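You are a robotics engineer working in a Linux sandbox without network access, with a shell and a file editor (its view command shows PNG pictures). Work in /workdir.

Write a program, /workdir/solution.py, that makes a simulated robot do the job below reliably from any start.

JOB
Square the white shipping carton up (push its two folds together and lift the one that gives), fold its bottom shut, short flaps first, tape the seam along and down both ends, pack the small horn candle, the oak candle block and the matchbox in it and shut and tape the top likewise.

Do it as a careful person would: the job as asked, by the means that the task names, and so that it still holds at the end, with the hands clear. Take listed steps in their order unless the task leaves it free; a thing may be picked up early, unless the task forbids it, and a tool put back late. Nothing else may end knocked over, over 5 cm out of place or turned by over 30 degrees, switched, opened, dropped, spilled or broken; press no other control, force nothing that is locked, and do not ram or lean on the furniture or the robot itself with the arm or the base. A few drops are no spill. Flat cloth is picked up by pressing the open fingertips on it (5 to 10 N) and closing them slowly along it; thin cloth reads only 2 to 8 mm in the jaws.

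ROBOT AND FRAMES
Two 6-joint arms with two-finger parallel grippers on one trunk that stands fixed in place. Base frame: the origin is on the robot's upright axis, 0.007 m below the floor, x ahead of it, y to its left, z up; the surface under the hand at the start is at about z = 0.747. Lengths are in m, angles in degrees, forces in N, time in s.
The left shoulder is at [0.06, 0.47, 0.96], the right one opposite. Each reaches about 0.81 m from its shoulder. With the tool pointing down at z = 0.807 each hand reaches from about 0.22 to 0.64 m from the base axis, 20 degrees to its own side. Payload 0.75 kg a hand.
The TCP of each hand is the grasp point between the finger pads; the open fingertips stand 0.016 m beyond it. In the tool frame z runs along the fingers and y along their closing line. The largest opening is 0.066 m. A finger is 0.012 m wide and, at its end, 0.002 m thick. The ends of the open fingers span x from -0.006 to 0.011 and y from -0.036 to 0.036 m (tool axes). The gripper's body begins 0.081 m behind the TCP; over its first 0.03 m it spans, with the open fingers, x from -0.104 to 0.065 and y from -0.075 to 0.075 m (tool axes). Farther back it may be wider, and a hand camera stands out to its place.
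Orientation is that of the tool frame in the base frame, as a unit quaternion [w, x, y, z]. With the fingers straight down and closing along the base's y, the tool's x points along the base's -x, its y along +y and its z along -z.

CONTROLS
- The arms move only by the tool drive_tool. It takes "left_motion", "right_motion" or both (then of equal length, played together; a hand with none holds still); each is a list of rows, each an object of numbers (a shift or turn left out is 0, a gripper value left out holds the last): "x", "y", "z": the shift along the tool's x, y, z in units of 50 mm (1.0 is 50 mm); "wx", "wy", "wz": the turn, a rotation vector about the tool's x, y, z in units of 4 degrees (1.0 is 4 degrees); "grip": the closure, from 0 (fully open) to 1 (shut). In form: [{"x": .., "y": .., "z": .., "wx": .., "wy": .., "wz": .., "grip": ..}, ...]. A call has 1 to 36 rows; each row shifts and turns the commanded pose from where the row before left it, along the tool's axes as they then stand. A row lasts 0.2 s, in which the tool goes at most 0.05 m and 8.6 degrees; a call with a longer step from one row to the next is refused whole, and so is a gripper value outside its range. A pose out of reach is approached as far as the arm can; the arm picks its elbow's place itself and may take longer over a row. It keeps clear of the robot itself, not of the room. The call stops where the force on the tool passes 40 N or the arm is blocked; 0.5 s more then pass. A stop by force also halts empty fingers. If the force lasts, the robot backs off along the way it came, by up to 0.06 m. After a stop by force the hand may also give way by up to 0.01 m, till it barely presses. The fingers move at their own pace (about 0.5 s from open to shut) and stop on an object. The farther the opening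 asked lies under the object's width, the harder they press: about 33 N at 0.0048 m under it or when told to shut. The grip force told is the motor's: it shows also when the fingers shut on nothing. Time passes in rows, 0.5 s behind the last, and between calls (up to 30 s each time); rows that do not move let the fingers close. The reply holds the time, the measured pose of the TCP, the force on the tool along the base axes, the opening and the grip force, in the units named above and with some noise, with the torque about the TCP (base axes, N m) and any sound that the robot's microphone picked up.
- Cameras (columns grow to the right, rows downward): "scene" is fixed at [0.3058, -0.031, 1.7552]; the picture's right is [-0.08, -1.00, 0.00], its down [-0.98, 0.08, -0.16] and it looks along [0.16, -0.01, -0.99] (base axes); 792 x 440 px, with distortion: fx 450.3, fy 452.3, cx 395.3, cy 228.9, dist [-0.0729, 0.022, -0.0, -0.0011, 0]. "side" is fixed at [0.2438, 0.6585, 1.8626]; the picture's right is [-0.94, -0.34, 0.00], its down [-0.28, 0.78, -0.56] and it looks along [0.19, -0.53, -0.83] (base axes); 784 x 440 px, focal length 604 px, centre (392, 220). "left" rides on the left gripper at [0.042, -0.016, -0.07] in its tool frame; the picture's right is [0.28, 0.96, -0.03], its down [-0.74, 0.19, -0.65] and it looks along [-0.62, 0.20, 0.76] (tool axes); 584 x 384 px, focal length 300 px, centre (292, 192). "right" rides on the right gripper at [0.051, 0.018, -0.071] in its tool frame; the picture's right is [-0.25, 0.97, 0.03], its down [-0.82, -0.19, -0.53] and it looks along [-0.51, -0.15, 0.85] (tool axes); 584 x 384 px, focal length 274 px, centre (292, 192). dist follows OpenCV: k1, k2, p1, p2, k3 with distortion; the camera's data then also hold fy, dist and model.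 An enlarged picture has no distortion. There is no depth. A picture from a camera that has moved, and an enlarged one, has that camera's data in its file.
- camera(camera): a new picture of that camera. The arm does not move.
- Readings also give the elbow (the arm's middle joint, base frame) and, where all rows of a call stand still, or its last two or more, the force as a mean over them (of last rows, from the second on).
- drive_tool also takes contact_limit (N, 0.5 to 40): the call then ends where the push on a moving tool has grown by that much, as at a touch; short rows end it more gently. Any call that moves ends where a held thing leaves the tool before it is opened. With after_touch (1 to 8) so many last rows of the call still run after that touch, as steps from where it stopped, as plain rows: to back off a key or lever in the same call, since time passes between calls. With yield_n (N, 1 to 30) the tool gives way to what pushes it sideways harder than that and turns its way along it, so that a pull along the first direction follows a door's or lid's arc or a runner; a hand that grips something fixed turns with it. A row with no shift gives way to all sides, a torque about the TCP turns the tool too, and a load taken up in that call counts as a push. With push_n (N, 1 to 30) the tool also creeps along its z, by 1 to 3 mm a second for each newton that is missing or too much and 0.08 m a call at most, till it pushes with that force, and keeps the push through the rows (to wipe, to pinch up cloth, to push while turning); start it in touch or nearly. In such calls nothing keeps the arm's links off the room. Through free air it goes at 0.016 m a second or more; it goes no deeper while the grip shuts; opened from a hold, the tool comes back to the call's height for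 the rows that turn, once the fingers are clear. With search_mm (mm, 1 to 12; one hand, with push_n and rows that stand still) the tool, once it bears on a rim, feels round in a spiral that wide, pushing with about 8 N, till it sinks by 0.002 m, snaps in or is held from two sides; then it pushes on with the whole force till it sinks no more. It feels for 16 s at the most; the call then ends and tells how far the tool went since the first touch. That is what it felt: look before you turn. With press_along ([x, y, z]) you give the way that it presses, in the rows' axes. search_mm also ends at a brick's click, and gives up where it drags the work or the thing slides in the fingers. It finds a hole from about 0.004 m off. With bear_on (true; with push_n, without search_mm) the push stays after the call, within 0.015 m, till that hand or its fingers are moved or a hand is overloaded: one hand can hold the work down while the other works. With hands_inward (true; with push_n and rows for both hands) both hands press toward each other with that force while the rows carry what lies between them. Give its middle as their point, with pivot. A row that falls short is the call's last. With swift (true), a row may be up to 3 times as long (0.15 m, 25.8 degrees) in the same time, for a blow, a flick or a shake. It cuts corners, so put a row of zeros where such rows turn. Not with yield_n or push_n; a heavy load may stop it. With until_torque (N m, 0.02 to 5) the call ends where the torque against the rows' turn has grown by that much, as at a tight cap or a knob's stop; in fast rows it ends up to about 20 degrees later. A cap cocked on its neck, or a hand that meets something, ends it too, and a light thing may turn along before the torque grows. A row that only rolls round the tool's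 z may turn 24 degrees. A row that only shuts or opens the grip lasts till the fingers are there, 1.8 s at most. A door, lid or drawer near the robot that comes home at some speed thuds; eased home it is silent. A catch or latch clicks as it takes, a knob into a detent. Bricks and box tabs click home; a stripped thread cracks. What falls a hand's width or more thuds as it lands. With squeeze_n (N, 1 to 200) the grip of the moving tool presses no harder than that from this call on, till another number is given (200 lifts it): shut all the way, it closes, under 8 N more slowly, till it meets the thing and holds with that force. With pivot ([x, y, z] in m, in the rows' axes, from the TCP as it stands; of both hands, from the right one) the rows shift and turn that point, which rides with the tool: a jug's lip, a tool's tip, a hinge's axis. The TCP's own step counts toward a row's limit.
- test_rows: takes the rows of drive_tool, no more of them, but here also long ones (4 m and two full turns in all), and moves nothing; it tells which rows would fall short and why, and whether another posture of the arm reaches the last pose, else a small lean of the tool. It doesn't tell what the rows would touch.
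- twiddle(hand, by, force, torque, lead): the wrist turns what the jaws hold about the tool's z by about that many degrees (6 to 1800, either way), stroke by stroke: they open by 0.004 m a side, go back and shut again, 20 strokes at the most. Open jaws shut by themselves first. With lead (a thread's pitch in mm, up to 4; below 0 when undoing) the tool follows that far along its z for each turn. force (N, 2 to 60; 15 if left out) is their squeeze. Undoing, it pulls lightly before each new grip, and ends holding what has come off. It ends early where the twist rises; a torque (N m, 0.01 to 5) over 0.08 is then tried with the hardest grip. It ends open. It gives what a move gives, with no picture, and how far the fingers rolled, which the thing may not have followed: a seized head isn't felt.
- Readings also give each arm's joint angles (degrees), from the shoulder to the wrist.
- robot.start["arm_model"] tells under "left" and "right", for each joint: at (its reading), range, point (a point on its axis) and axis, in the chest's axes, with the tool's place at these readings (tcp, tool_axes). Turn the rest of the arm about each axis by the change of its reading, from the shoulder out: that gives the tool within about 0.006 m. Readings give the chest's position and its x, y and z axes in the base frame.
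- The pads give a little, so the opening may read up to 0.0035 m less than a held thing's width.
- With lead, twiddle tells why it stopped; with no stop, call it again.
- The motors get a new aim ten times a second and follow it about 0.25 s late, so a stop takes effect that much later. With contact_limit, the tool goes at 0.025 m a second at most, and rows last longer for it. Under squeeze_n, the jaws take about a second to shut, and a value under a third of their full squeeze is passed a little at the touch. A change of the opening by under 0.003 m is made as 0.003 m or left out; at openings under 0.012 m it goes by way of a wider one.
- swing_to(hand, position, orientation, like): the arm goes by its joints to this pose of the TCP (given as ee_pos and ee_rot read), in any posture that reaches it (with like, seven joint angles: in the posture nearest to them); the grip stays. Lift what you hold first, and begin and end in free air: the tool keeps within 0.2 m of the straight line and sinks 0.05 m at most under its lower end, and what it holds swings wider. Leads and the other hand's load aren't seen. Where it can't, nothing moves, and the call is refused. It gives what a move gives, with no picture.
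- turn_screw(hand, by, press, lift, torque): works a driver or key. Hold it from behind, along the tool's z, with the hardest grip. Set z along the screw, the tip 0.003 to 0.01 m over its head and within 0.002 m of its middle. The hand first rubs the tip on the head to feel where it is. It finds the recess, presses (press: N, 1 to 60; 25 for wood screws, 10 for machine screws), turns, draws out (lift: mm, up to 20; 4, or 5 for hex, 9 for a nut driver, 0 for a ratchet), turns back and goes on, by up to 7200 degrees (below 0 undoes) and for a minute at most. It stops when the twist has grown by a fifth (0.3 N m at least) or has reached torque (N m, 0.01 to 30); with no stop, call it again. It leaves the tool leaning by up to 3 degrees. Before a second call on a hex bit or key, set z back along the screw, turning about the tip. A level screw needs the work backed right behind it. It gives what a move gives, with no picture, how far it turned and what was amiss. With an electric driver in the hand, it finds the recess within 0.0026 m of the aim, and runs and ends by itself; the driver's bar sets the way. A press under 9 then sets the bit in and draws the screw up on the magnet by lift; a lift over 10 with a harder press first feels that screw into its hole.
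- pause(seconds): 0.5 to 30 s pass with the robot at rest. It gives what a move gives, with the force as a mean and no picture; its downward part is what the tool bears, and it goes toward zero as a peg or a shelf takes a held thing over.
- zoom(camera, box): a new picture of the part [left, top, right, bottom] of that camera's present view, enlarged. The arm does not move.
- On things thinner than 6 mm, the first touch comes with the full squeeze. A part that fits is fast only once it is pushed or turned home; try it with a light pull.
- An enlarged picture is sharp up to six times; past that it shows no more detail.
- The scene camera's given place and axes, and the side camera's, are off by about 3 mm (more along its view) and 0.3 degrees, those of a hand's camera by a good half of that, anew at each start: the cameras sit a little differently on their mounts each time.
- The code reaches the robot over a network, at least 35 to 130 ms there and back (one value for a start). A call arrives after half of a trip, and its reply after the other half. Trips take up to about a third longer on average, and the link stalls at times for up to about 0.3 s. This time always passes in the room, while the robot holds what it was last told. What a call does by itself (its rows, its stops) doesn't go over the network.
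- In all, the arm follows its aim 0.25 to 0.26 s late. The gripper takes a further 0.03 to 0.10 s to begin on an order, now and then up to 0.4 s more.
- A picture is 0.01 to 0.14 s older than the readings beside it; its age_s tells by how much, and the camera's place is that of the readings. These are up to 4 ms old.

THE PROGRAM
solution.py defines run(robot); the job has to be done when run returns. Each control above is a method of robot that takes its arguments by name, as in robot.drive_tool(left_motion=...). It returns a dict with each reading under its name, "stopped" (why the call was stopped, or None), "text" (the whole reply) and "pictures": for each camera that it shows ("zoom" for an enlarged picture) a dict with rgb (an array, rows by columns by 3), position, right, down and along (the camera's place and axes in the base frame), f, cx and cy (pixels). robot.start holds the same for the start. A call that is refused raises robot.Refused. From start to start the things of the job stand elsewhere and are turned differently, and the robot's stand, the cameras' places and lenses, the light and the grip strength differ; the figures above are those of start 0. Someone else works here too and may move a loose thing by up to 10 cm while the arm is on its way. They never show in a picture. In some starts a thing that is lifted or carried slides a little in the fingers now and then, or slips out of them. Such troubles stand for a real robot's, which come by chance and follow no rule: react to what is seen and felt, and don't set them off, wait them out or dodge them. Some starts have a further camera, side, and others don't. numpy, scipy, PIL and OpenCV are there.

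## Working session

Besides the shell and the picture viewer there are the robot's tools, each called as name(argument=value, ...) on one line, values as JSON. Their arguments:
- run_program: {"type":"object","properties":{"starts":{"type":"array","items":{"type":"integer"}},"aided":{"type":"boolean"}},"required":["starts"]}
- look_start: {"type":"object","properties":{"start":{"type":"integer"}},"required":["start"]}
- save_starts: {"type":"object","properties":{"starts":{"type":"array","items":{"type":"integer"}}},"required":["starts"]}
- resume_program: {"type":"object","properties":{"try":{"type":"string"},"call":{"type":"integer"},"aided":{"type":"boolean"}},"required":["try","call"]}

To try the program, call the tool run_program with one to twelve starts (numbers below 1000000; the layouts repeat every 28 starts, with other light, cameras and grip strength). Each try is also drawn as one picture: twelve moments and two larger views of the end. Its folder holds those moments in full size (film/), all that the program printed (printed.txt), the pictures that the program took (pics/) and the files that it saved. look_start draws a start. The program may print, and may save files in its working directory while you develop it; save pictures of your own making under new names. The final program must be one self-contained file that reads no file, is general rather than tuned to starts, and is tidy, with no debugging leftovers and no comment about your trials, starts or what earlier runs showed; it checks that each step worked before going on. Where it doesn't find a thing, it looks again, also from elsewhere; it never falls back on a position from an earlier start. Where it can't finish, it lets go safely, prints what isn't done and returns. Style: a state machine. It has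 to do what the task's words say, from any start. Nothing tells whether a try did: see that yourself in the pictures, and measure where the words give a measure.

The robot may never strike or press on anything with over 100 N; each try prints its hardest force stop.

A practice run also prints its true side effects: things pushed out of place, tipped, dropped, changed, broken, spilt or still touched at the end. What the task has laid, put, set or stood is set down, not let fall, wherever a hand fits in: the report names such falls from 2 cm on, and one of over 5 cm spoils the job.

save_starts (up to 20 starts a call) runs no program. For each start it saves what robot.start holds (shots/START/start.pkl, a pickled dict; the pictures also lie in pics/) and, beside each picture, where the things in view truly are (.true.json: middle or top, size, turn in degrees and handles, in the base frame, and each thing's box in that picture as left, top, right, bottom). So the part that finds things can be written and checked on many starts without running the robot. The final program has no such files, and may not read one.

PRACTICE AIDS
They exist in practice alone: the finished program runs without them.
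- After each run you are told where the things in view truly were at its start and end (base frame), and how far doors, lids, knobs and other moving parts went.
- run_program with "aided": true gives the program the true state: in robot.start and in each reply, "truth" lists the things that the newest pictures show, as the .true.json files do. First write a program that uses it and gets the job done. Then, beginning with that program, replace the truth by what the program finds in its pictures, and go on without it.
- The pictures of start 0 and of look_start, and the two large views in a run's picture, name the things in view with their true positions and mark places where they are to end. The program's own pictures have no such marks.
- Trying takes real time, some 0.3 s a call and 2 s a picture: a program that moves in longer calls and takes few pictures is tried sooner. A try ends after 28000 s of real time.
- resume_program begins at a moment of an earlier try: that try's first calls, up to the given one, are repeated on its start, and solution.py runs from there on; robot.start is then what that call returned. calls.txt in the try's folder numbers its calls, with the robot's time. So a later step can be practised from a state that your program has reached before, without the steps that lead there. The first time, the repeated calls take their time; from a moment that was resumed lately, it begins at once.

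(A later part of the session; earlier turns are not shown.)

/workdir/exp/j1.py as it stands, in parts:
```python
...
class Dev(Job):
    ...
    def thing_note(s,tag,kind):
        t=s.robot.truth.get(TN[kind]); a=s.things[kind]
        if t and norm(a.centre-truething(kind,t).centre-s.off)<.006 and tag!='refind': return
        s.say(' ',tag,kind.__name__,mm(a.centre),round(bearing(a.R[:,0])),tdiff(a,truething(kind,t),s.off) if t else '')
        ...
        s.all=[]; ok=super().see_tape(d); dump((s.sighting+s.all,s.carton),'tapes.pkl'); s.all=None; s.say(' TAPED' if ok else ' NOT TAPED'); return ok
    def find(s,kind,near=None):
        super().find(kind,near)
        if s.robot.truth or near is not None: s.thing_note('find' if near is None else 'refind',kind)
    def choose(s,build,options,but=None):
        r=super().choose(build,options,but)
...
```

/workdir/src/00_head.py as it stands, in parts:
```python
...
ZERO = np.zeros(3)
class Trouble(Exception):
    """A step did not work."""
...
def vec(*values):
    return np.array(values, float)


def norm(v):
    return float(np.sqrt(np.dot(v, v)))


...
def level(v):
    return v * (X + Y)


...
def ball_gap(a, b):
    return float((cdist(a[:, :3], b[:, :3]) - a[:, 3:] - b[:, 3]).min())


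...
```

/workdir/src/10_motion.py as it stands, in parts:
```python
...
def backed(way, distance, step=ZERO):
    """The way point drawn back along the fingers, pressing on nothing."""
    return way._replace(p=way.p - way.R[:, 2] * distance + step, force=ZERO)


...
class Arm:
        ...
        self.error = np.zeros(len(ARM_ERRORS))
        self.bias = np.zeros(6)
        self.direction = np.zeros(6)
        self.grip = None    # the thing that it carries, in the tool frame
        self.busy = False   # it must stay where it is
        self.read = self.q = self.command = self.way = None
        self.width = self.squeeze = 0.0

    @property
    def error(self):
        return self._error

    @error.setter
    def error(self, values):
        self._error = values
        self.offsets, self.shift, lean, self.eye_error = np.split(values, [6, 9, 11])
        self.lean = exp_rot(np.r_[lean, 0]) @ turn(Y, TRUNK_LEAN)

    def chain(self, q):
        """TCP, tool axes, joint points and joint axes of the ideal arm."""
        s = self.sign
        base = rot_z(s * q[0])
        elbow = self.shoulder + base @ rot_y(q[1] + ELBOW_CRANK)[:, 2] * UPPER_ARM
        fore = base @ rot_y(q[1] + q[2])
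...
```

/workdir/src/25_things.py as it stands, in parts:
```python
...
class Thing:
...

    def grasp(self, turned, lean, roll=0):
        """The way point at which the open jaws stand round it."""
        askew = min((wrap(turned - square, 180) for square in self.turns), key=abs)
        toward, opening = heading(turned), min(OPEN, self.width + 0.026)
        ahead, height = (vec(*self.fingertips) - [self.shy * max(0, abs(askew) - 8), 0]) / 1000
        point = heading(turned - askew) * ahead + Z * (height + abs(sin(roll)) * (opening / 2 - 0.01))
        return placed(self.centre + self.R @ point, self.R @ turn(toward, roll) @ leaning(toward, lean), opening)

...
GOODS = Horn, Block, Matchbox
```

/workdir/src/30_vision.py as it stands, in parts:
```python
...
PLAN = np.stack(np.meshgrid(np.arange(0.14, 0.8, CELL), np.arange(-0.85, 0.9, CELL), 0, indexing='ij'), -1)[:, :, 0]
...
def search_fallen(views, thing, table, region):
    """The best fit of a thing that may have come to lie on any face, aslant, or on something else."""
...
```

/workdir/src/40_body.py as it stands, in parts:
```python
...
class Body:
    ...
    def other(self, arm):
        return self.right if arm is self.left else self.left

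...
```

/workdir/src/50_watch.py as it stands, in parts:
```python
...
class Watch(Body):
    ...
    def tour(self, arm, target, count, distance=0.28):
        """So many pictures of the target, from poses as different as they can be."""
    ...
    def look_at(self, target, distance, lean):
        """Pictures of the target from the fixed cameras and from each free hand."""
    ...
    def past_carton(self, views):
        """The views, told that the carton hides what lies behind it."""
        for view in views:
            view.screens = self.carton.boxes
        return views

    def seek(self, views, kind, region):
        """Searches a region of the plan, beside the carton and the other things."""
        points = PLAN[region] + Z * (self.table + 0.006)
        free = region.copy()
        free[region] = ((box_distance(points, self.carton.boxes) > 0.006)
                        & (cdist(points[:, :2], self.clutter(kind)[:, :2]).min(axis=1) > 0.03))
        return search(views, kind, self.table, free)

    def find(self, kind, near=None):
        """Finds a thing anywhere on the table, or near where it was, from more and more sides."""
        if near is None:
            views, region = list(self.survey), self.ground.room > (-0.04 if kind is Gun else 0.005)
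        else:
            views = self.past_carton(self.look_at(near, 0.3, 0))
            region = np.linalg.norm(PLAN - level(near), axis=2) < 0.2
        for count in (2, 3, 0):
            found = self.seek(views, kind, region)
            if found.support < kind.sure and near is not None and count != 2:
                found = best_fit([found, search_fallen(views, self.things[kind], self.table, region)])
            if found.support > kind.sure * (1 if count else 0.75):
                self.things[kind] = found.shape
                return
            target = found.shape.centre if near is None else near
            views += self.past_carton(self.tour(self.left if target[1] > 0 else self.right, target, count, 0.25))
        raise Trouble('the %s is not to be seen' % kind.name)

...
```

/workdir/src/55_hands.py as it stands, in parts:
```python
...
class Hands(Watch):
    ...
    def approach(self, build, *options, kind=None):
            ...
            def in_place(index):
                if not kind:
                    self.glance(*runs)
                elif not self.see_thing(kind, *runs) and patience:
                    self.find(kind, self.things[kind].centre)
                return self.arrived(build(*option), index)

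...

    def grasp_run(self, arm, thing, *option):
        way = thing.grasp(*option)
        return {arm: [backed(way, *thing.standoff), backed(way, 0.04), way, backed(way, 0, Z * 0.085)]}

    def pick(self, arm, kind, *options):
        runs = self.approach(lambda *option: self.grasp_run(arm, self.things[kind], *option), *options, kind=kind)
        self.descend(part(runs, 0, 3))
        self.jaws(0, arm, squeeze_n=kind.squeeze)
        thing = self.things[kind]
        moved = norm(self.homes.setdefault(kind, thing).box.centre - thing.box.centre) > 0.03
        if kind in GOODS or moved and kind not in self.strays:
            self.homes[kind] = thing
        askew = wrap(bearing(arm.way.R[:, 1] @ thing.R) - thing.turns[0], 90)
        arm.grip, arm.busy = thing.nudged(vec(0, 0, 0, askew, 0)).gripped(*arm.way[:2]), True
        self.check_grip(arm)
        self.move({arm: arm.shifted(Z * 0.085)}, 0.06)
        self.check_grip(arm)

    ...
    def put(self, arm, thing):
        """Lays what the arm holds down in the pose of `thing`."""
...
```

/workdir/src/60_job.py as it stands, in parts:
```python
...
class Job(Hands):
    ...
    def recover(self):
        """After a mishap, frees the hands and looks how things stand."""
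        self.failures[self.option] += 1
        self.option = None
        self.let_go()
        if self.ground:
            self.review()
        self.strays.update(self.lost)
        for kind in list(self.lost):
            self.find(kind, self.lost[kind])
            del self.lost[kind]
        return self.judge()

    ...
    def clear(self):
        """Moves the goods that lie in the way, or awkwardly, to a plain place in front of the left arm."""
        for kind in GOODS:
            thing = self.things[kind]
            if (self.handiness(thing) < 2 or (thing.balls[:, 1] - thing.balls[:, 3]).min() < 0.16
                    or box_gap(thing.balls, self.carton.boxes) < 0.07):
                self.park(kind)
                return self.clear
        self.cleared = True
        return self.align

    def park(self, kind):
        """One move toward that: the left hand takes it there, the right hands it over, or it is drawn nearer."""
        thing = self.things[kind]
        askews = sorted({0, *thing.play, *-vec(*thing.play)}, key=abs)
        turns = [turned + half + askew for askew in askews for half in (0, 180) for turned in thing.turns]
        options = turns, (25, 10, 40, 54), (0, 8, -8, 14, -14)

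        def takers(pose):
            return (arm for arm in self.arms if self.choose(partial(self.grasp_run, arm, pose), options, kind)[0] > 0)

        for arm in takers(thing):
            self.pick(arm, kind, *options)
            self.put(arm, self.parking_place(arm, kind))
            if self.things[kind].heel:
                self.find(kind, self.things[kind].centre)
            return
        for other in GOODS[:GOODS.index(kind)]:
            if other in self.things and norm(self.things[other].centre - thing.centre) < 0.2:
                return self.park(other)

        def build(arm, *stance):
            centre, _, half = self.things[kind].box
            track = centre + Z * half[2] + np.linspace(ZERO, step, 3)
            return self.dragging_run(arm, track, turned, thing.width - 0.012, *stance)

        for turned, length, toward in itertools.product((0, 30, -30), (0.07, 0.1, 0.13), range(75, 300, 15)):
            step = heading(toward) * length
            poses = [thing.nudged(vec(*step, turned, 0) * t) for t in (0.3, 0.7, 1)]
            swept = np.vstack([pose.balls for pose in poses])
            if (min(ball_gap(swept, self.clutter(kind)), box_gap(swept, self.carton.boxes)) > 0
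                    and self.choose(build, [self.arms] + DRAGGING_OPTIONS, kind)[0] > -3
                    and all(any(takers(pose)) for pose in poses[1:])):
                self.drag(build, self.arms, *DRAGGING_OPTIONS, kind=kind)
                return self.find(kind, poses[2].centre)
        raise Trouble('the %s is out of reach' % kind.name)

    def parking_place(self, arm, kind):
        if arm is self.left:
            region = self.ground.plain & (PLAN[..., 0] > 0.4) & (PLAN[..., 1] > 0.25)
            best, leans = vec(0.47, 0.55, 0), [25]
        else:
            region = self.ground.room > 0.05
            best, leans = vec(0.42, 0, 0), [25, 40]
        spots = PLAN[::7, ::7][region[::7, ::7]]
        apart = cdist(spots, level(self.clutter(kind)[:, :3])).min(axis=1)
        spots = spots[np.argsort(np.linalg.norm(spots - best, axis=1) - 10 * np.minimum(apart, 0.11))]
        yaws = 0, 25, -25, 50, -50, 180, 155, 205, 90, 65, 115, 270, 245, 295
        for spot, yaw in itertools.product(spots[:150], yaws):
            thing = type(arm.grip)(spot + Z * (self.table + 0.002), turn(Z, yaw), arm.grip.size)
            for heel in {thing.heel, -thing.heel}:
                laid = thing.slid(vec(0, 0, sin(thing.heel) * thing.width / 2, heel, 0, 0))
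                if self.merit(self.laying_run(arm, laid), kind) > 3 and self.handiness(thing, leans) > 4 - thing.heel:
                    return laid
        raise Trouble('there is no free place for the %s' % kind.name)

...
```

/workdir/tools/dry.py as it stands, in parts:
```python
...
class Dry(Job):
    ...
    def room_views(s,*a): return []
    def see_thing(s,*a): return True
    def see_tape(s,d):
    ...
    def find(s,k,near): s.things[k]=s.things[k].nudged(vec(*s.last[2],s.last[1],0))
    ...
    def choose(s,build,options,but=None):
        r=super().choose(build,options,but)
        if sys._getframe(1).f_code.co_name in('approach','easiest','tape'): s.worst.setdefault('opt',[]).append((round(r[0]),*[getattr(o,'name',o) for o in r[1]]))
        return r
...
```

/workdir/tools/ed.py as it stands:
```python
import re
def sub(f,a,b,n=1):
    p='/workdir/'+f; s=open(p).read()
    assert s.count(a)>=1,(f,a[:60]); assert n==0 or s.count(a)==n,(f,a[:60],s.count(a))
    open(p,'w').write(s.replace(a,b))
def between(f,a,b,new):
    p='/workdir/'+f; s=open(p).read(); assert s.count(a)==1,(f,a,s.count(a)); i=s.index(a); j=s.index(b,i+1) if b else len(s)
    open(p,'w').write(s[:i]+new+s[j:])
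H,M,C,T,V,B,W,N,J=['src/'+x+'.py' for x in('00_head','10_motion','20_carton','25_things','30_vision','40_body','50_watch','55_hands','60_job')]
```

```bash
cd /workdir && cat > /tmp/e4.py <<'E'
exec(open('/workdir/tools/ed.py').read())
between(N,'    def grasp_run(','    def pick(','''    def grasp_run(self, arm, thing, turned, lean, roll=0):
        """However the hand is rolled, its fingertips come down without straying to either side."""
        way, back = thing.grasp(turned, lean, roll), -thing.grasp(turned, lean).R[:, 2]
        distance, higher = thing.standoff
        return {arm: [backed(way, 0, step) for step in (back * distance + higher, back * 0.04, ZERO, Z * 0.085)]}

    def takers(self, thing):
        """The arms that can take a thing as it lies."""
        return (arm for arm in self.arms
                if self.choose(partial(self.grasp_run, arm, thing), thing.grasp_options, thing.kind)[0] > 0)

''')
sub(T,'''    def grasp(self, turned, lean, roll=0):''','''    @property
    def grasp_options(self):
        """The turns, leans and rolls with which a hand can take it, the best first."""
        askews = sorted({0, *self.play, *-vec(*self.play)}, key=abs)
        turns = [turned + half + askew for askew in askews for half in (0, 180) for turned in self.turns]
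        return turns, (25, 10, 40, 54), (0, 8, -8, 14, -14)

    def grasp(self, turned, lean, roll=0):''')
between(J,'''        askews = sorted(''','''        for other in GOODS[:GOODS.index(kind)]''','''        touching = [other for other in self.things.values()
                    if other.kind not in (kind, Gun) and ball_gap(other.balls, thing.balls) < 0.025]
        for taken in [thing] + touching:
            for arm in self.takers(taken):
                return self.carry_aside(arm, taken.kind)
''')
sub(J,'any(takers(pose))','any(self.takers(pose))')
sub(J,'self.find(kind, poses[2].centre)','self.find_again(kind, poses[2].centre)')
sub(J,'self.find(kind, self.lost[kind])','self.find_again(kind, self.lost[kind])')
sub(N,'self.find(kind, self.things[kind].centre)','self.find_again(kind, self.things[kind].centre)')
sub(J,'''    def parking_place(''','''    def carry_aside(self, arm, kind):
        self.pick(arm, kind, *self.things[kind].grasp_options)
        self.put(arm, self.parking_place(arm, kind))
        if self.things[kind].heel:
            self.find_again(kind, self.things[kind].centre)

    def parking_place(''')
sub(J,'''        for kind in GOODS:
            thing = self.things[kind]
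            if (self.hand''','''        for kind in sorted(GOODS, key=lambda kind: kind not in self.strays):
            thing = self.things[kind]
            if (self.hand''')
between(W,'    def find(self','    def see_thing(','''    def find(self, kind):
        """Finds a thing anywhere on the table, from more and more sides."""
        views, region = list(self.survey), self.ground.room > (-0.04 if kind is Gun else 0.005)
        for count in (2, 3, 0):
            found = self.seek(views, kind, region)
            if found.support > kind.sure * (1 if count else 0.75):
                self.things[kind] = found.shape
                return
            views += self.look_closer(found.shape.centre, count)
        raise Trouble('the %s is not to be seen' % kind.name)

    def find_again(self, kind, near):
        """Finds a thing that has been moved or has fallen, in whatever pose, from more and more sides."""
        views, region = self.past_carton(self.look_at(near, 0.3, 0)), np.linalg.norm(PLAN - level(near), axis=2) < 0.2
        for count in (2, 3) if kind in self.strays else (0, 2, 3):
            views += self.look_closer(near, count)
            found = self.seek(views, kind, region)
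            if count:
                fallen = search_fallen(views, self.things[kind], self.table, region)
                found = fallen if fallen.support > found.support + 0.08 else found
            if found.support > kind.sure * (0.75 if count == 3 else 1):
                self.things[kind] = found.shape
                return
            if count and found.support > 0.4:
                near = found.shape.centre
        raise Trouble('the %s is not to be seen' % kind.name)

''')
sub(W,'''    def seek(''','''    def look_closer(self, target, count):
        return self.past_carton(self.tour(self.left if target[1] > 0 else self.right, target, count, 0.25))

    def seek(''')
sub('exp/j1.py','''    def find(s,kind,near=None):
        super().find(kind,near)
        if s.robot.truth or near is not None: s.thing_note('find' if near is None else 'refind',kind)
''','''    def find(s,kind):
        super().find(kind)
        if s.robot.truth: s.thing_note('find',kind)
    def find_again(s,kind,near):
        super().find_again(kind,near); s.thing_note('refind',kind)
''')
E
python3 /tmp/e4.py; grep -n "find\b\|find(" tools/dry.py tools/smoke2.py | head; cat tools/dry.py | cut -c1-220
```

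```text
tools/dry.py:55:    def find(s,k,near): s.things[k]=s.things[k].nudged(vec(*s.last[2],s.last[1],0))
exec(open('/workdir/tools/env.py').read())
fit_carton=lambda v,g,*a,**k: Fit(g,1,100,None)
class FakeGround:
    def __init__(s,T,O):
        t=T.get('folded blue t-shirt'); s.y=t['centre'][1]-.12 if t else .25
        s.plain=(PLAN[...,1]>s.y+.31)&(PLAN[...,0]>.33)&(PLAN[...,0]<.65)
        s.room=np.minimum(s.y-PLAN[...,1],PLAN[...,0]-.27)
        g=PLAN[::5,::5].reshape(-1,3); g=g[(abs(g-t['centre'])[:,:2]<[.112,.094]).all(1)] if t else g[:0]; s.heaps=np.c_[g+Z*(O[2]+.025),np.full(len(g),.02)]
    def margin(s,p): return s.y-p[:,1]
    def add(s,t): pass
class Dry(Job):
    def __init__(s,n):
        super().__init__(start(n)); s.n=n; s.rows=0; s.reset(); O,u,a=LAY[n%28]['flat']; s.table=O[2]; T=truth0(n)
        s.carton=Carton.lying(O+u*.185+Z*FLAT_HEIGHT,bearing(u),FLAT_CORNER); s.ground=FakeGround(T,O)
        s.things={k:truething(k,T[TN[k]]) for k in TN if TN[k] in T}
        if Gun not in s.things: s.things[Gun]=Gun(O+u*.5,turn(Z,bearing(u)+90))
        for a in s.arms: a.width=OPEN
    def reset(s): s.worst={}
    def note(s,k,v): s.worst[k]=min(s.worst.get(k,999),round(v))
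    def play(s,steps,**o):
        n=len(next(iter(steps.values()))); s.rows+=n+3; free=sys._getframe(1).f_code.co_name =='follow'; s.heard='rip'
        for i in range(n):
            for a,st in steps.items():
                if not free: s.note('jump',-np.degrees(np.abs(st[i][0]-a.q).max()))
                a.q,a.way=st[i]; a.read=a.q
                if a.way.opening is not None: a.width=max(a.way.opening,a.grip.width if a.grip else .003)
                if not free: s.note('ease'+a.name[0],ease(a.q)); s.note('elb'+a.name[0],np.degrees(a.q[2]))
            if i%2 and i<n-1: continue
            B=[a.balls(a.q) for a in s.arms]; s.note('arms',1e3*ball_gap(*B)); B=np.vstack([b for b,a in zip(B,s.arms) if a in steps])
            s.note('plat',1e3*box_gap(B,[PLATFORM])); s.note('table',1e3*((B[:,2]-B[:,3]).min()-s.table))
            if sys._getframe(2).f_code.co_name in('sweep','wring'): s.note('box',1e3*box_gap(B,s.carton.boxes))
        return True
    def wait(s,t): s.rows+=t*5
    def anchor(s,a): pass
    def see_gun(s,a): pass
    def swing(s,a,q): a.q=a.read=q
    def holds(s,a): return a.grip is not None
    def hand_views(s,*a): return []
    def room_views(s,*a): return []
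    def see_thing(s,*a): return True
    def see_tape(s,d):
        u,lid=s.carton.lengthwise(X),s.carton.lid
        for arm,end in ((s.right,1),(s.left,-1)):
            tab=lid+u*end*(LENGTH/2+BOARD)-Z*.025
            def ok(q):
                p,R=arm.true_pose(q); return unit(p+R@s.mounts[arm][0]-tab)@u*end>.42
            Q=list(itertools.islice(filter(ok,s.viewpoints(arm,tab,.22,0)),9)); s.note('views',len(Q))
            if Q: s.travel(arm,Q[0],OPEN)
        return True
    def see_carton(s,*G):
        if sys._getframe(1).f_code.co_name!='align': return super().see_carton(*G)
        g=G[0]; k=s.option[0]; c=s.carton; s.carton=c.moved(turn(Z,k*wrap(bearing(g.R[:,0])-bearing(c.R[:,0]))),c.centre,k*level(g.centre-c.centre))
    def dragging_run(s,*a): s.last=0,a[2],a[1][-1]-a[1][0]; return super().dragging_run(*a)
    def drag(s,*a,**k): super().drag(*a,**k); s.worst['opt'].append(f'drag {s.last[2][:2].round(2)} {s.last[1]:.0f}'); s.note('jump',-99)
    def find(s,k,near): s.things[k]=s.things[k].nudged(vec(*s.last[2],s.last[1],0))
    def glance(s,*a): pass
    def recognise(s,v,g,aloft=0): return Fit(g[0],1,100,None)
    def choose(s,build,options,but=None):
        r=super().choose(build,options,but)
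        if sys._getframe(1).f_code.co_name in('approach','easiest','tape'): s.worst.setdefault('opt',[]).append((round(r[0]),*[getattr(o,'name',o) for o in r[1]]))
        return r
LIM=dict(views=4,jump=-26,easel=-1,easer=-1,elbl=37,elbr=37,arms=8,plat=4,table=-8,box=5)
def dry(n,first='clear',only=None):
    j=Dry(n); st=getattr(j,first); out=[]
    for _ in range(40):
        if not st: break
        j.reset(); name=st.__name__; j.attempts[j.attempt(st)]+=1
        try: st=st()
        except Trouble as e: out.append(f"{name} FAIL {e} {j.worst.get('opt')} L{traceback.extract_tb(e.__traceback__)[1].lineno}"); break
        bad={k:v for k,v in j.worst.items() if k in LIM and v<LIM[k]}
        if bad or only: out.append(f"{name} {bad} {j.worst.get('opt','')}".replace("'",''))
    print(n,round(j.rows/5),'s',' | '.join(out))
if __name__=='__main__':
    for n in sys.argv[1:]: dry(int(n),only=len(sys.argv)==2)
```

```bash
cd /workdir && ls && wc -l src/*.py && cat tools/b.sh && sed -n 1,120p tools/dry.py && cat tools/dryall.sh
```

```text
__pycache__
exp
pics
runs
shots
solution.py
src
start0
tools
v
   126 src/00_head.py
   217 src/10_motion.py
   177 src/20_carton.py
   218 src/25_things.py
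   454 src/30_vision.py
   254 src/40_body.py
   226 src/50_watch.py
   195 src/55_hands.py
   719 src/60_job.py
  2586 total
#!/bin/bash
# b.sh [exp file]: builds solution.py from src (+ dev harness + experiment)
cd /workdir; if [ -z "$1" ]; then cat src/*.py > solution.py; else cat src/*.py exp/dev2.py "$@" > solution.py; fi; python3 -m py_compile solution.py; wc -l solution.py
exec(open('/workdir/tools/env.py').read())
fit_carton=lambda v,g,*a,**k: Fit(g,1,100,None)
class FakeGround:
    def __init__(s,T,O):
        t=T.get('folded blue t-shirt'); s.y=t['centre'][1]-.12 if t else .25
        s.plain=(PLAN[...,1]>s.y+.31)&(PLAN[...,0]>.33)&(PLAN[...,0]<.65)
        s.room=np.minimum(s.y-PLAN[...,1],PLAN[...,0]-.27)
        g=PLAN[::5,::5].reshape(-1,3); g=g[(abs(g-t['centre'])[:,:2]<[.112,.094]).all(1)] if t else g[:0]; s.heaps=np.c_[g+Z*(O[2]+.025),np.full(len(g),.02)]
    def margin(s,p): return s.y-p[:,1]
    def add(s,t): pass
class Dry(Job):
    def __init__(s,n):
        super().__init__(start(n)); s.n=n; s.rows=0; s.reset(); O,u,a=LAY[n%28]['flat']; s.table=O[2]; T=truth0(n)
        s.carton=Carton.lying(O+u*.185+Z*FLAT_HEIGHT,bearing(u),FLAT_CORNER); s.ground=FakeGround(T,O)
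        s.things={k:truething(k,T[TN[k]]) for k in TN if TN[k] in T}
        if Gun not in s.things: s.things[Gun]=Gun(O+u*.5,turn(Z,bearing(u)+90))
        for a in s.arms: a.width=OPEN
    def reset(s): s.worst={}
    def note(s,k,v): s.worst[k]=min(s.worst.get(k,999),round(v))
    def play(s,steps,**o):
        n=len(next(iter(steps.values()))); s.rows+=n+3; free=sys._getframe(1).f_code.co_name =='follow'; s.heard='rip'
        for i in range(n):
            for a,st in steps.items():
                if not free: s.note('jump',-np.degrees(np.abs(st[i][0]-a.q).max()))
                a.q,a.way=st[i]; a.read=a.q
                if a.way.opening is not None: a.width=max(a.way.opening,a.grip.width if a.grip else .003)
                if not free: s.note('ease'+a.name[0],ease(a.q)); s.note('elb'+a.name[0],np.degrees(a.q[2]))
            if i%2 and i<n-1: continue
            B=[a.balls(a.q) for a in s.arms]; s.note('arms',1e3*ball_gap(*B)); B=np.vstack([b for b,a in zip(B,s.arms) if a in steps])
            s.note('plat',1e3*box_gap(B,[PLATFORM])); s.note('table',1e3*((B[:,2]-B[:,3]).min()-s.table))
            if sys._getframe(2).f_code.co_name in('sweep','wring'): s.note('box',1e3*box_gap(B,s.carton.boxes))
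        return True
    def wait(s,t): s.rows+=t*5
    def anchor(s,a): pass
    def see_gun(s,a): pass
    def swing(s,a,q): a.q=a.read=q
    def holds(s,a): return a.grip is not None
    def hand_views(s,*a): return []
    def room_views(s,*a): return []
    def see_thing(s,*a): return True
    def see_tape(s,d):
        u,lid=s.carton.lengthwise(X),s.carton.lid
        for arm,end in ((s.right,1),(s.left,-1)):
            tab=lid+u*end*(LENGTH/2+BOARD)-Z*.025
            def ok(q):
                p,R=arm.true_pose(q); return unit(p+R@s.mounts[arm][0]-tab)@u*end>.42
            Q=list(itertools.islice(filter(ok,s.viewpoints(arm,tab,.22,0)),9)); s.note('views',len(Q))
            if Q: s.travel(arm,Q[0],OPEN)
        return True
    def see_carton(s,*G):
        if sys._getframe(1).f_code.co_name!='align': return super().see_carton(*G)
        g=G[0]; k=s.option[0]; c=s.carton; s.carton=c.moved(turn(Z,k*wrap(bearing(g.R[:,0])-bearing(c.R[:,0]))),c.centre,k*level(g.centre-c.centre))
    def dragging_run(s,*a): s.last=0,a[2],a[1][-1]-a[1][0]; return super().dragging_run(*a)
    def drag(s,*a,**k): super().drag(*a,**k); s.worst['opt'].append(f'drag {s.last[2][:2].round(2)} {s.last[1]:.0f}'); s.note('jump',-99)
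    def find(s,k,near): s.things[k]=s.things[k].nudged(vec(*s.last[2],s.last[1],0))
    def glance(s,*a): pass
    def recognise(s,v,g,aloft=0): return Fit(g[0],1,100,None)
    def choose(s,build,options,but=None):
        r=super().choose(build,options,but)
        if sys._getframe(1).f_code.co_name in('approach','easiest','tape'): s.worst.setdefault('opt',[]).append((round(r[0]),*[getattr(o,'name',o) for o in r[1]]))
        return r
LIM=dict(views=4,jump=-26,easel=-1,easer=-1,elbl=37,elbr=37,arms=8,plat=4,table=-8,box=5)
def dry(n,first='clear',only=None):
    j=Dry(n); st=getattr(j,first); out=[]
    for _ in range(40):
        if not st: break
        j.reset(); name=st.__name__; j.attempts[j.attempt(st)]+=1
        try: st=st()
        except Trouble as e: out.append(f"{name} FAIL {e} {j.worst.get('opt')} L{traceback.extract_tb(e.__traceback__)[1].lineno}"); break
        bad={k:v for k,v in j.worst.items() if k in LIM and v<LIM[k]}
        if bad or only: out.append(f"{name} {bad} {j.worst.get('opt','')}".replace("'",''))
    print(n,round(j.rows/5),'s',' | '.join(out))
if __name__=='__main__':
    for n in sys.argv[1:]: dry(int(n),only=len(sys.argv)==2)
cd /workdir; python3 tools/dry.py `seq 0 13` > /tmp/a.txt 2>&1 & python3 tools/dry.py `seq 14 27` > /tmp/b.txt 2>&1; wait
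cat /tmp/a.txt /tmp/b.txt | sed -E 's/(align|clear) \{jump: -99\} \[[^]]*\] -?[0-9]+\]( \|)?//g' | grep -vE '^[0-9]+ [0-9]+ s *$' | grep -v 'is packed' | cut -c1-300
```

```bash
cd /workdir && cat tools/ed.py && cat exp/j1.py && cat exp/k2.py && cat exp/aid.txt; ls runs | tail -20
```

```text
import re
def sub(f,a,b,n=1):
    p='/workdir/'+f; s=open(p).read()
    assert s.count(a)>=1,(f,a[:60]); assert n==0 or s.count(a)==n,(f,a[:60],s.count(a))
    open(p,'w').write(s.replace(a,b))
def between(f,a,b,new):
    p='/workdir/'+f; s=open(p).read(); assert s.count(a)==1,(f,a,s.count(a)); i=s.index(a); j=s.index(b,i+1) if b else len(s)
    open(p,'w').write(s[:i]+new+s[j:])
H,M,C,T,V,B,W,N,J=['src/'+x+'.py' for x in('00_head','10_motion','20_carton','25_things','30_vision','40_body','50_watch','55_hands','60_job')]

AID=set(open('/workdir/exp/aid.txt').read().split())
def mm(v): return (np.asarray(v)*1e3).round().astype(int)
def cdiff(C,T): return f"d{mm(C.centre-T.centre)} r{np.degrees(log_rot(C.R@T.R.T)).round().astype(int)} c{C.corner-T.corner:.0f} f{(C.folds-T.folds)[T.upper].round().astype(int)}"
class Dev(Job):
    off=ZERO; state=''
    def say(s,*a): log(f'{s.robot.n} t{s.robot.clock:.0f}',*a)
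    def true(s,guess):
        T=truecarton(s.robot,guess); return T and T.moved(np.eye(3),ZERO,s.off)
    def look_round(s):
        super().look_round(); T=s.true(s.carton)
        if T is None and 'c' in s.robot.truth: m=s.robot.moved; s.robot.moved=-1; T=s.true(s.carton); s.robot.moved=m
        if T: s.off=s.carton.centre-T.centre
        s.say('flat',cs(s.carton),'off',mm(s.off),'table',round(s.table,4),list(s.stands))
    def recognise(s,views,guesses):
        f=super().recognise(views,guesses); T=s.true(f.shape); dump((s.state,'see',views,guesses,T,f.shape,s.table),'sights.pkl')
        if f.support<.47 or T and (norm(T.centre-f.shape.centre)>.01 or np.abs(T.folds-f.shape.folds)[T.upper].max()>15): s.say('  POOR',s.state,round(f.support,2),T and cdiff(f.shape,T))
        s.say(' see',cs(T or f.shape),f'{f.support:.2f}/{f.count}',cdiff(f.shape,T) if T else '')
        return f._replace(shape=T) if T and 'carton' in AID else f
    all=None
    def hand_views(s,*a):
        s.hv=super().hand_views(*a)
        if s.all is not None: s.all+=s.hv
        return list(s.hv)
    def room_views(s,*a): s.rv=super().room_views(*a); return list(s.rv)
    def glance(s,*arms):
        g=s.carton
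        if 'carton' in AID: s.hand_views(*arms); s.room_views(g.centre)
        else: super().glance(*arms)
        T=s.true(s.carton); dump((s.state,'glance',s.hv+s.rv,[g],T,s.carton,s.table),'sights.pkl')
        if T and 'carton' in AID: s.carton=T
        if np.abs(g.corners()-s.carton.corners()).max()>.004: s.say(' glance moved',cdiff(s.carton,g),cdiff(s.carton,T) if T else '')
    def thing_note(s,tag,kind):
        t=s.robot.truth.get(TN[kind]); a=s.things[kind]
        if t and norm(a.centre-truething(kind,t).centre-s.off)<.006 and tag!='refind': return
        s.say(' ',tag,kind.__name__,mm(a.centre),round(bearing(a.R[:,0])),tdiff(a,truething(kind,t),s.off) if t else '')
    def see_thing(s,kind,arm):
        g=s.things[kind]; ok=super().see_thing(kind,arm); dump((kind,s.hv+s.rv,g,s.things[kind],s.robot.truth.get(TN[kind]),s.off),'things.pkl')
        if s.robot.truth: s.thing_note('close',kind)
        if not ok: s.say('  unseen',kind.__name__)
        return ok
    def see_tape(s,d):
        s.all=[]; ok=super().see_tape(d); dump((s.sighting+s.all,s.carton),'tapes.pkl'); s.all=None; s.say(' TAPED' if ok else ' NOT TAPED'); return ok
    def find(s,kind):
        super().find(kind)
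        if s.robot.truth: s.thing_note('find',kind)
    def find_again(s,kind,near):
        super().find_again(kind,near); s.thing_note('refind',kind)
    def choose(s,build,options,but=None):
        r=super().choose(build,options,but)
        import sys
        if sys._getframe(1).f_code.co_name=='approach' and r[0]<0: s.say('  tight',round(r[0]),[getattr(o,'name',o) for o in r[1]])
        return r
    def play(s,*a,**k):
        super().play(*a,**k)
        if 'probe' in AID and s.state=='tape' and s.left.busy and s.robot.truth:
            s.robot.camera(camera='scene'); t=s.robot.truth.get(TN[Gun]); T=s.true(s.carton); P=getattr(s,'probed',None) or s.carton; s.probed=T or P
            if T and norm(level(T.centre-P.centre))>.002 or s.right.width>.0226: s.say('  probe w',s.right.width,t and s.gunerr(t),T and cdiff(T,s.carton))
        else: s.probed=None
        if 'film_'+s.state in AID or 'lift' in AID and s.state=='open_up' and s.left.point()[2]<s.table+.015<s.right.point()[2]-.005:
            s.room_views(vec(.4,-.04,.85),.25); T=s.true(s.carton); s.say('  film',T and cs(T),T and T.R[:,2].round(2),[(mm(a.point()).tolist(),a.width) for a in s.arms])
    def feel(s,runs):
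        f=super().feel(runs); o=[round(1e3*float((f[a][0].p-runs[a][0].p)@unit(runs[a][0].force)),1) for a in runs]
        if max(map(abs,o))>3.5: s.say('  felt',o)
        return f
    def see_gun(s,*a):
        g=s.right.grip; super().see_gun(*a); p,R=s.right.pose()
        t=s.robot.truth.get(TN[Gun]); dump((s.hv+s.rv,g,s.right.grip,(p,R),t,s.off,s.carton),'guns.pkl'); n=s.right.grip
        s.say(' gun seen',mm((n.centre-g.centre)@g.R),'roller',mm((n.at(Gun.roller)-g.at(Gun.roller))@g.R),t and s.gunerr(t))
    def gunerr(s,t):
        G=s.right.grip.carried(*s.right.pose())
        return [((vec(*p)+s.off-G.centre)@G.R*1e3-l).round().astype(int).tolist() for p,l in((t['centre'],(42,17,29)),(t['handles'][0],(-53,0,29)))]
    def swing(s,arm,q):
        ok=super().swing(arm,q)
        if not ok: s.say('  swing refused')
        return ok
def run(robot):
    rec=Rec(robot); name='take_stock'
    if robot.start.get('clock',0)>0:
        job,name=next((j,n) for f in sorted(glob.glob('/workdir/runs/*_start'+os.getcwd().split('start')[-1]+'/state_*.pkl'),key=lambda f:(abs(float(f.split('_')[-1][:-4])-robot.start['clock']))) for j,n in loadall(f)); job.robot=rec
        job.wait(.5); job.attempts=Counter()
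        for a in job.arms: job.anchor(a)
        for k,v in dict(homes={},strays=set(),option=None,failures=Counter(),lost={},cleared=False).items(): job.__dict__.setdefault(k,v)
        for x in AID:
            if x.startswith('x_'):
                try: exec(open(f'/workdir/exp/{x[2:]}.py').read(),dict(globals(),job=job,rec=rec))
                except Exception: log(traceback.format_exc()[-700:])
                return
    else: job=Dev(rec)
    state=getattr(job,name); fails=0
    while state:
        job.attempts[job.attempt(state)]+=1
        if job.attempts[job.attempt(state)]>ATTEMPTS.get(state.__name__,4): state=job.give_up
        name=job.state=state.__name__
        if 'stop_'+name in AID: break
        job.say(name)
        if name!='take_stock':
            keep=job.survey; job.survey=[v for v in keep[:4]]; dump((job,name),f'state_{rec.n}_{name}_{rec.clock}.pkl'); job.survey=keep
        try: state=state()
        except Trouble as e:
            job.say('TROUBLE',str(e)[:150],[f.name for f in traceback.extract_tb(e.__traceback__)][2:]); fails+=1
            if fails>7 or 'once' in AID: break
            state=job.recover
        except Exception: log(traceback.format_exc()[-700:]); break
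    job.say('END')

class Dropper(Dev):
    fuse=None; done=()
    def reach(s,runs):
        g=next((a.grip for a in runs if a.grip is not None),None); n=int(os.getcwd().split('start')[-1])
        if g is not None and g.kind in GOODS and 'drop_'+s.state in AID and (s.state,g.name) not in s.done and n<300:
            s.done+=((s.state,g.name),); s.fuse=int(np.random.default_rng(n*7+len(s.done)).integers(0,14))
        try: super().reach(runs)
        finally: s.fuse=None
    def play(s,steps,**k):
        arm=next(iter(steps))
        if s.fuse is not None and arm.grip is not None:
            L=steps[arm]
            if s.fuse<len(L):
                w=min(OPEN,arm.width+.012); f=s.fuse; s.fuse=None
                s.say('  DROP',arm.grip.name,f,mm(L[f][1].p))
                super().play({arm:L[:f]+[(q,y._replace(opening=w)) for q,y in L[f:f+2]]},squeeze_n=200)
                raise Trouble('dropped')
            s.fuse-=len(L)
        super().play(steps,**k)
    def thing_note(s,tag,kind):
        t=s.robot.truth.get(TN[kind]); a=s.things[kind]; d=t and mm(a.box.centre-vec(*t['centre'])-s.off)
        if kind is not Gun and (tag=='refind' or t and norm(d)>(17 if kind is Horn else 7)): s.say(' ',tag,type(a).__name__,mm(a.centre-Z*s.table),round(bearing(a.R[:,0])),d,'tilt',round(np.degrees(np.arccos(min(1,a.R[2,2])))),t and t['tilt'])
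Dev=Dropper
drop_clear stop_align
085_start339
086_start339
087_start337
087_start338
087_start342
087_start343
087_start344
087_start345
087_start346
088_start1
088_start12
088_start17
088_start22
088_start4
088_start9
089_start13
089_start2
089_start20
089_start343
089_start7
```

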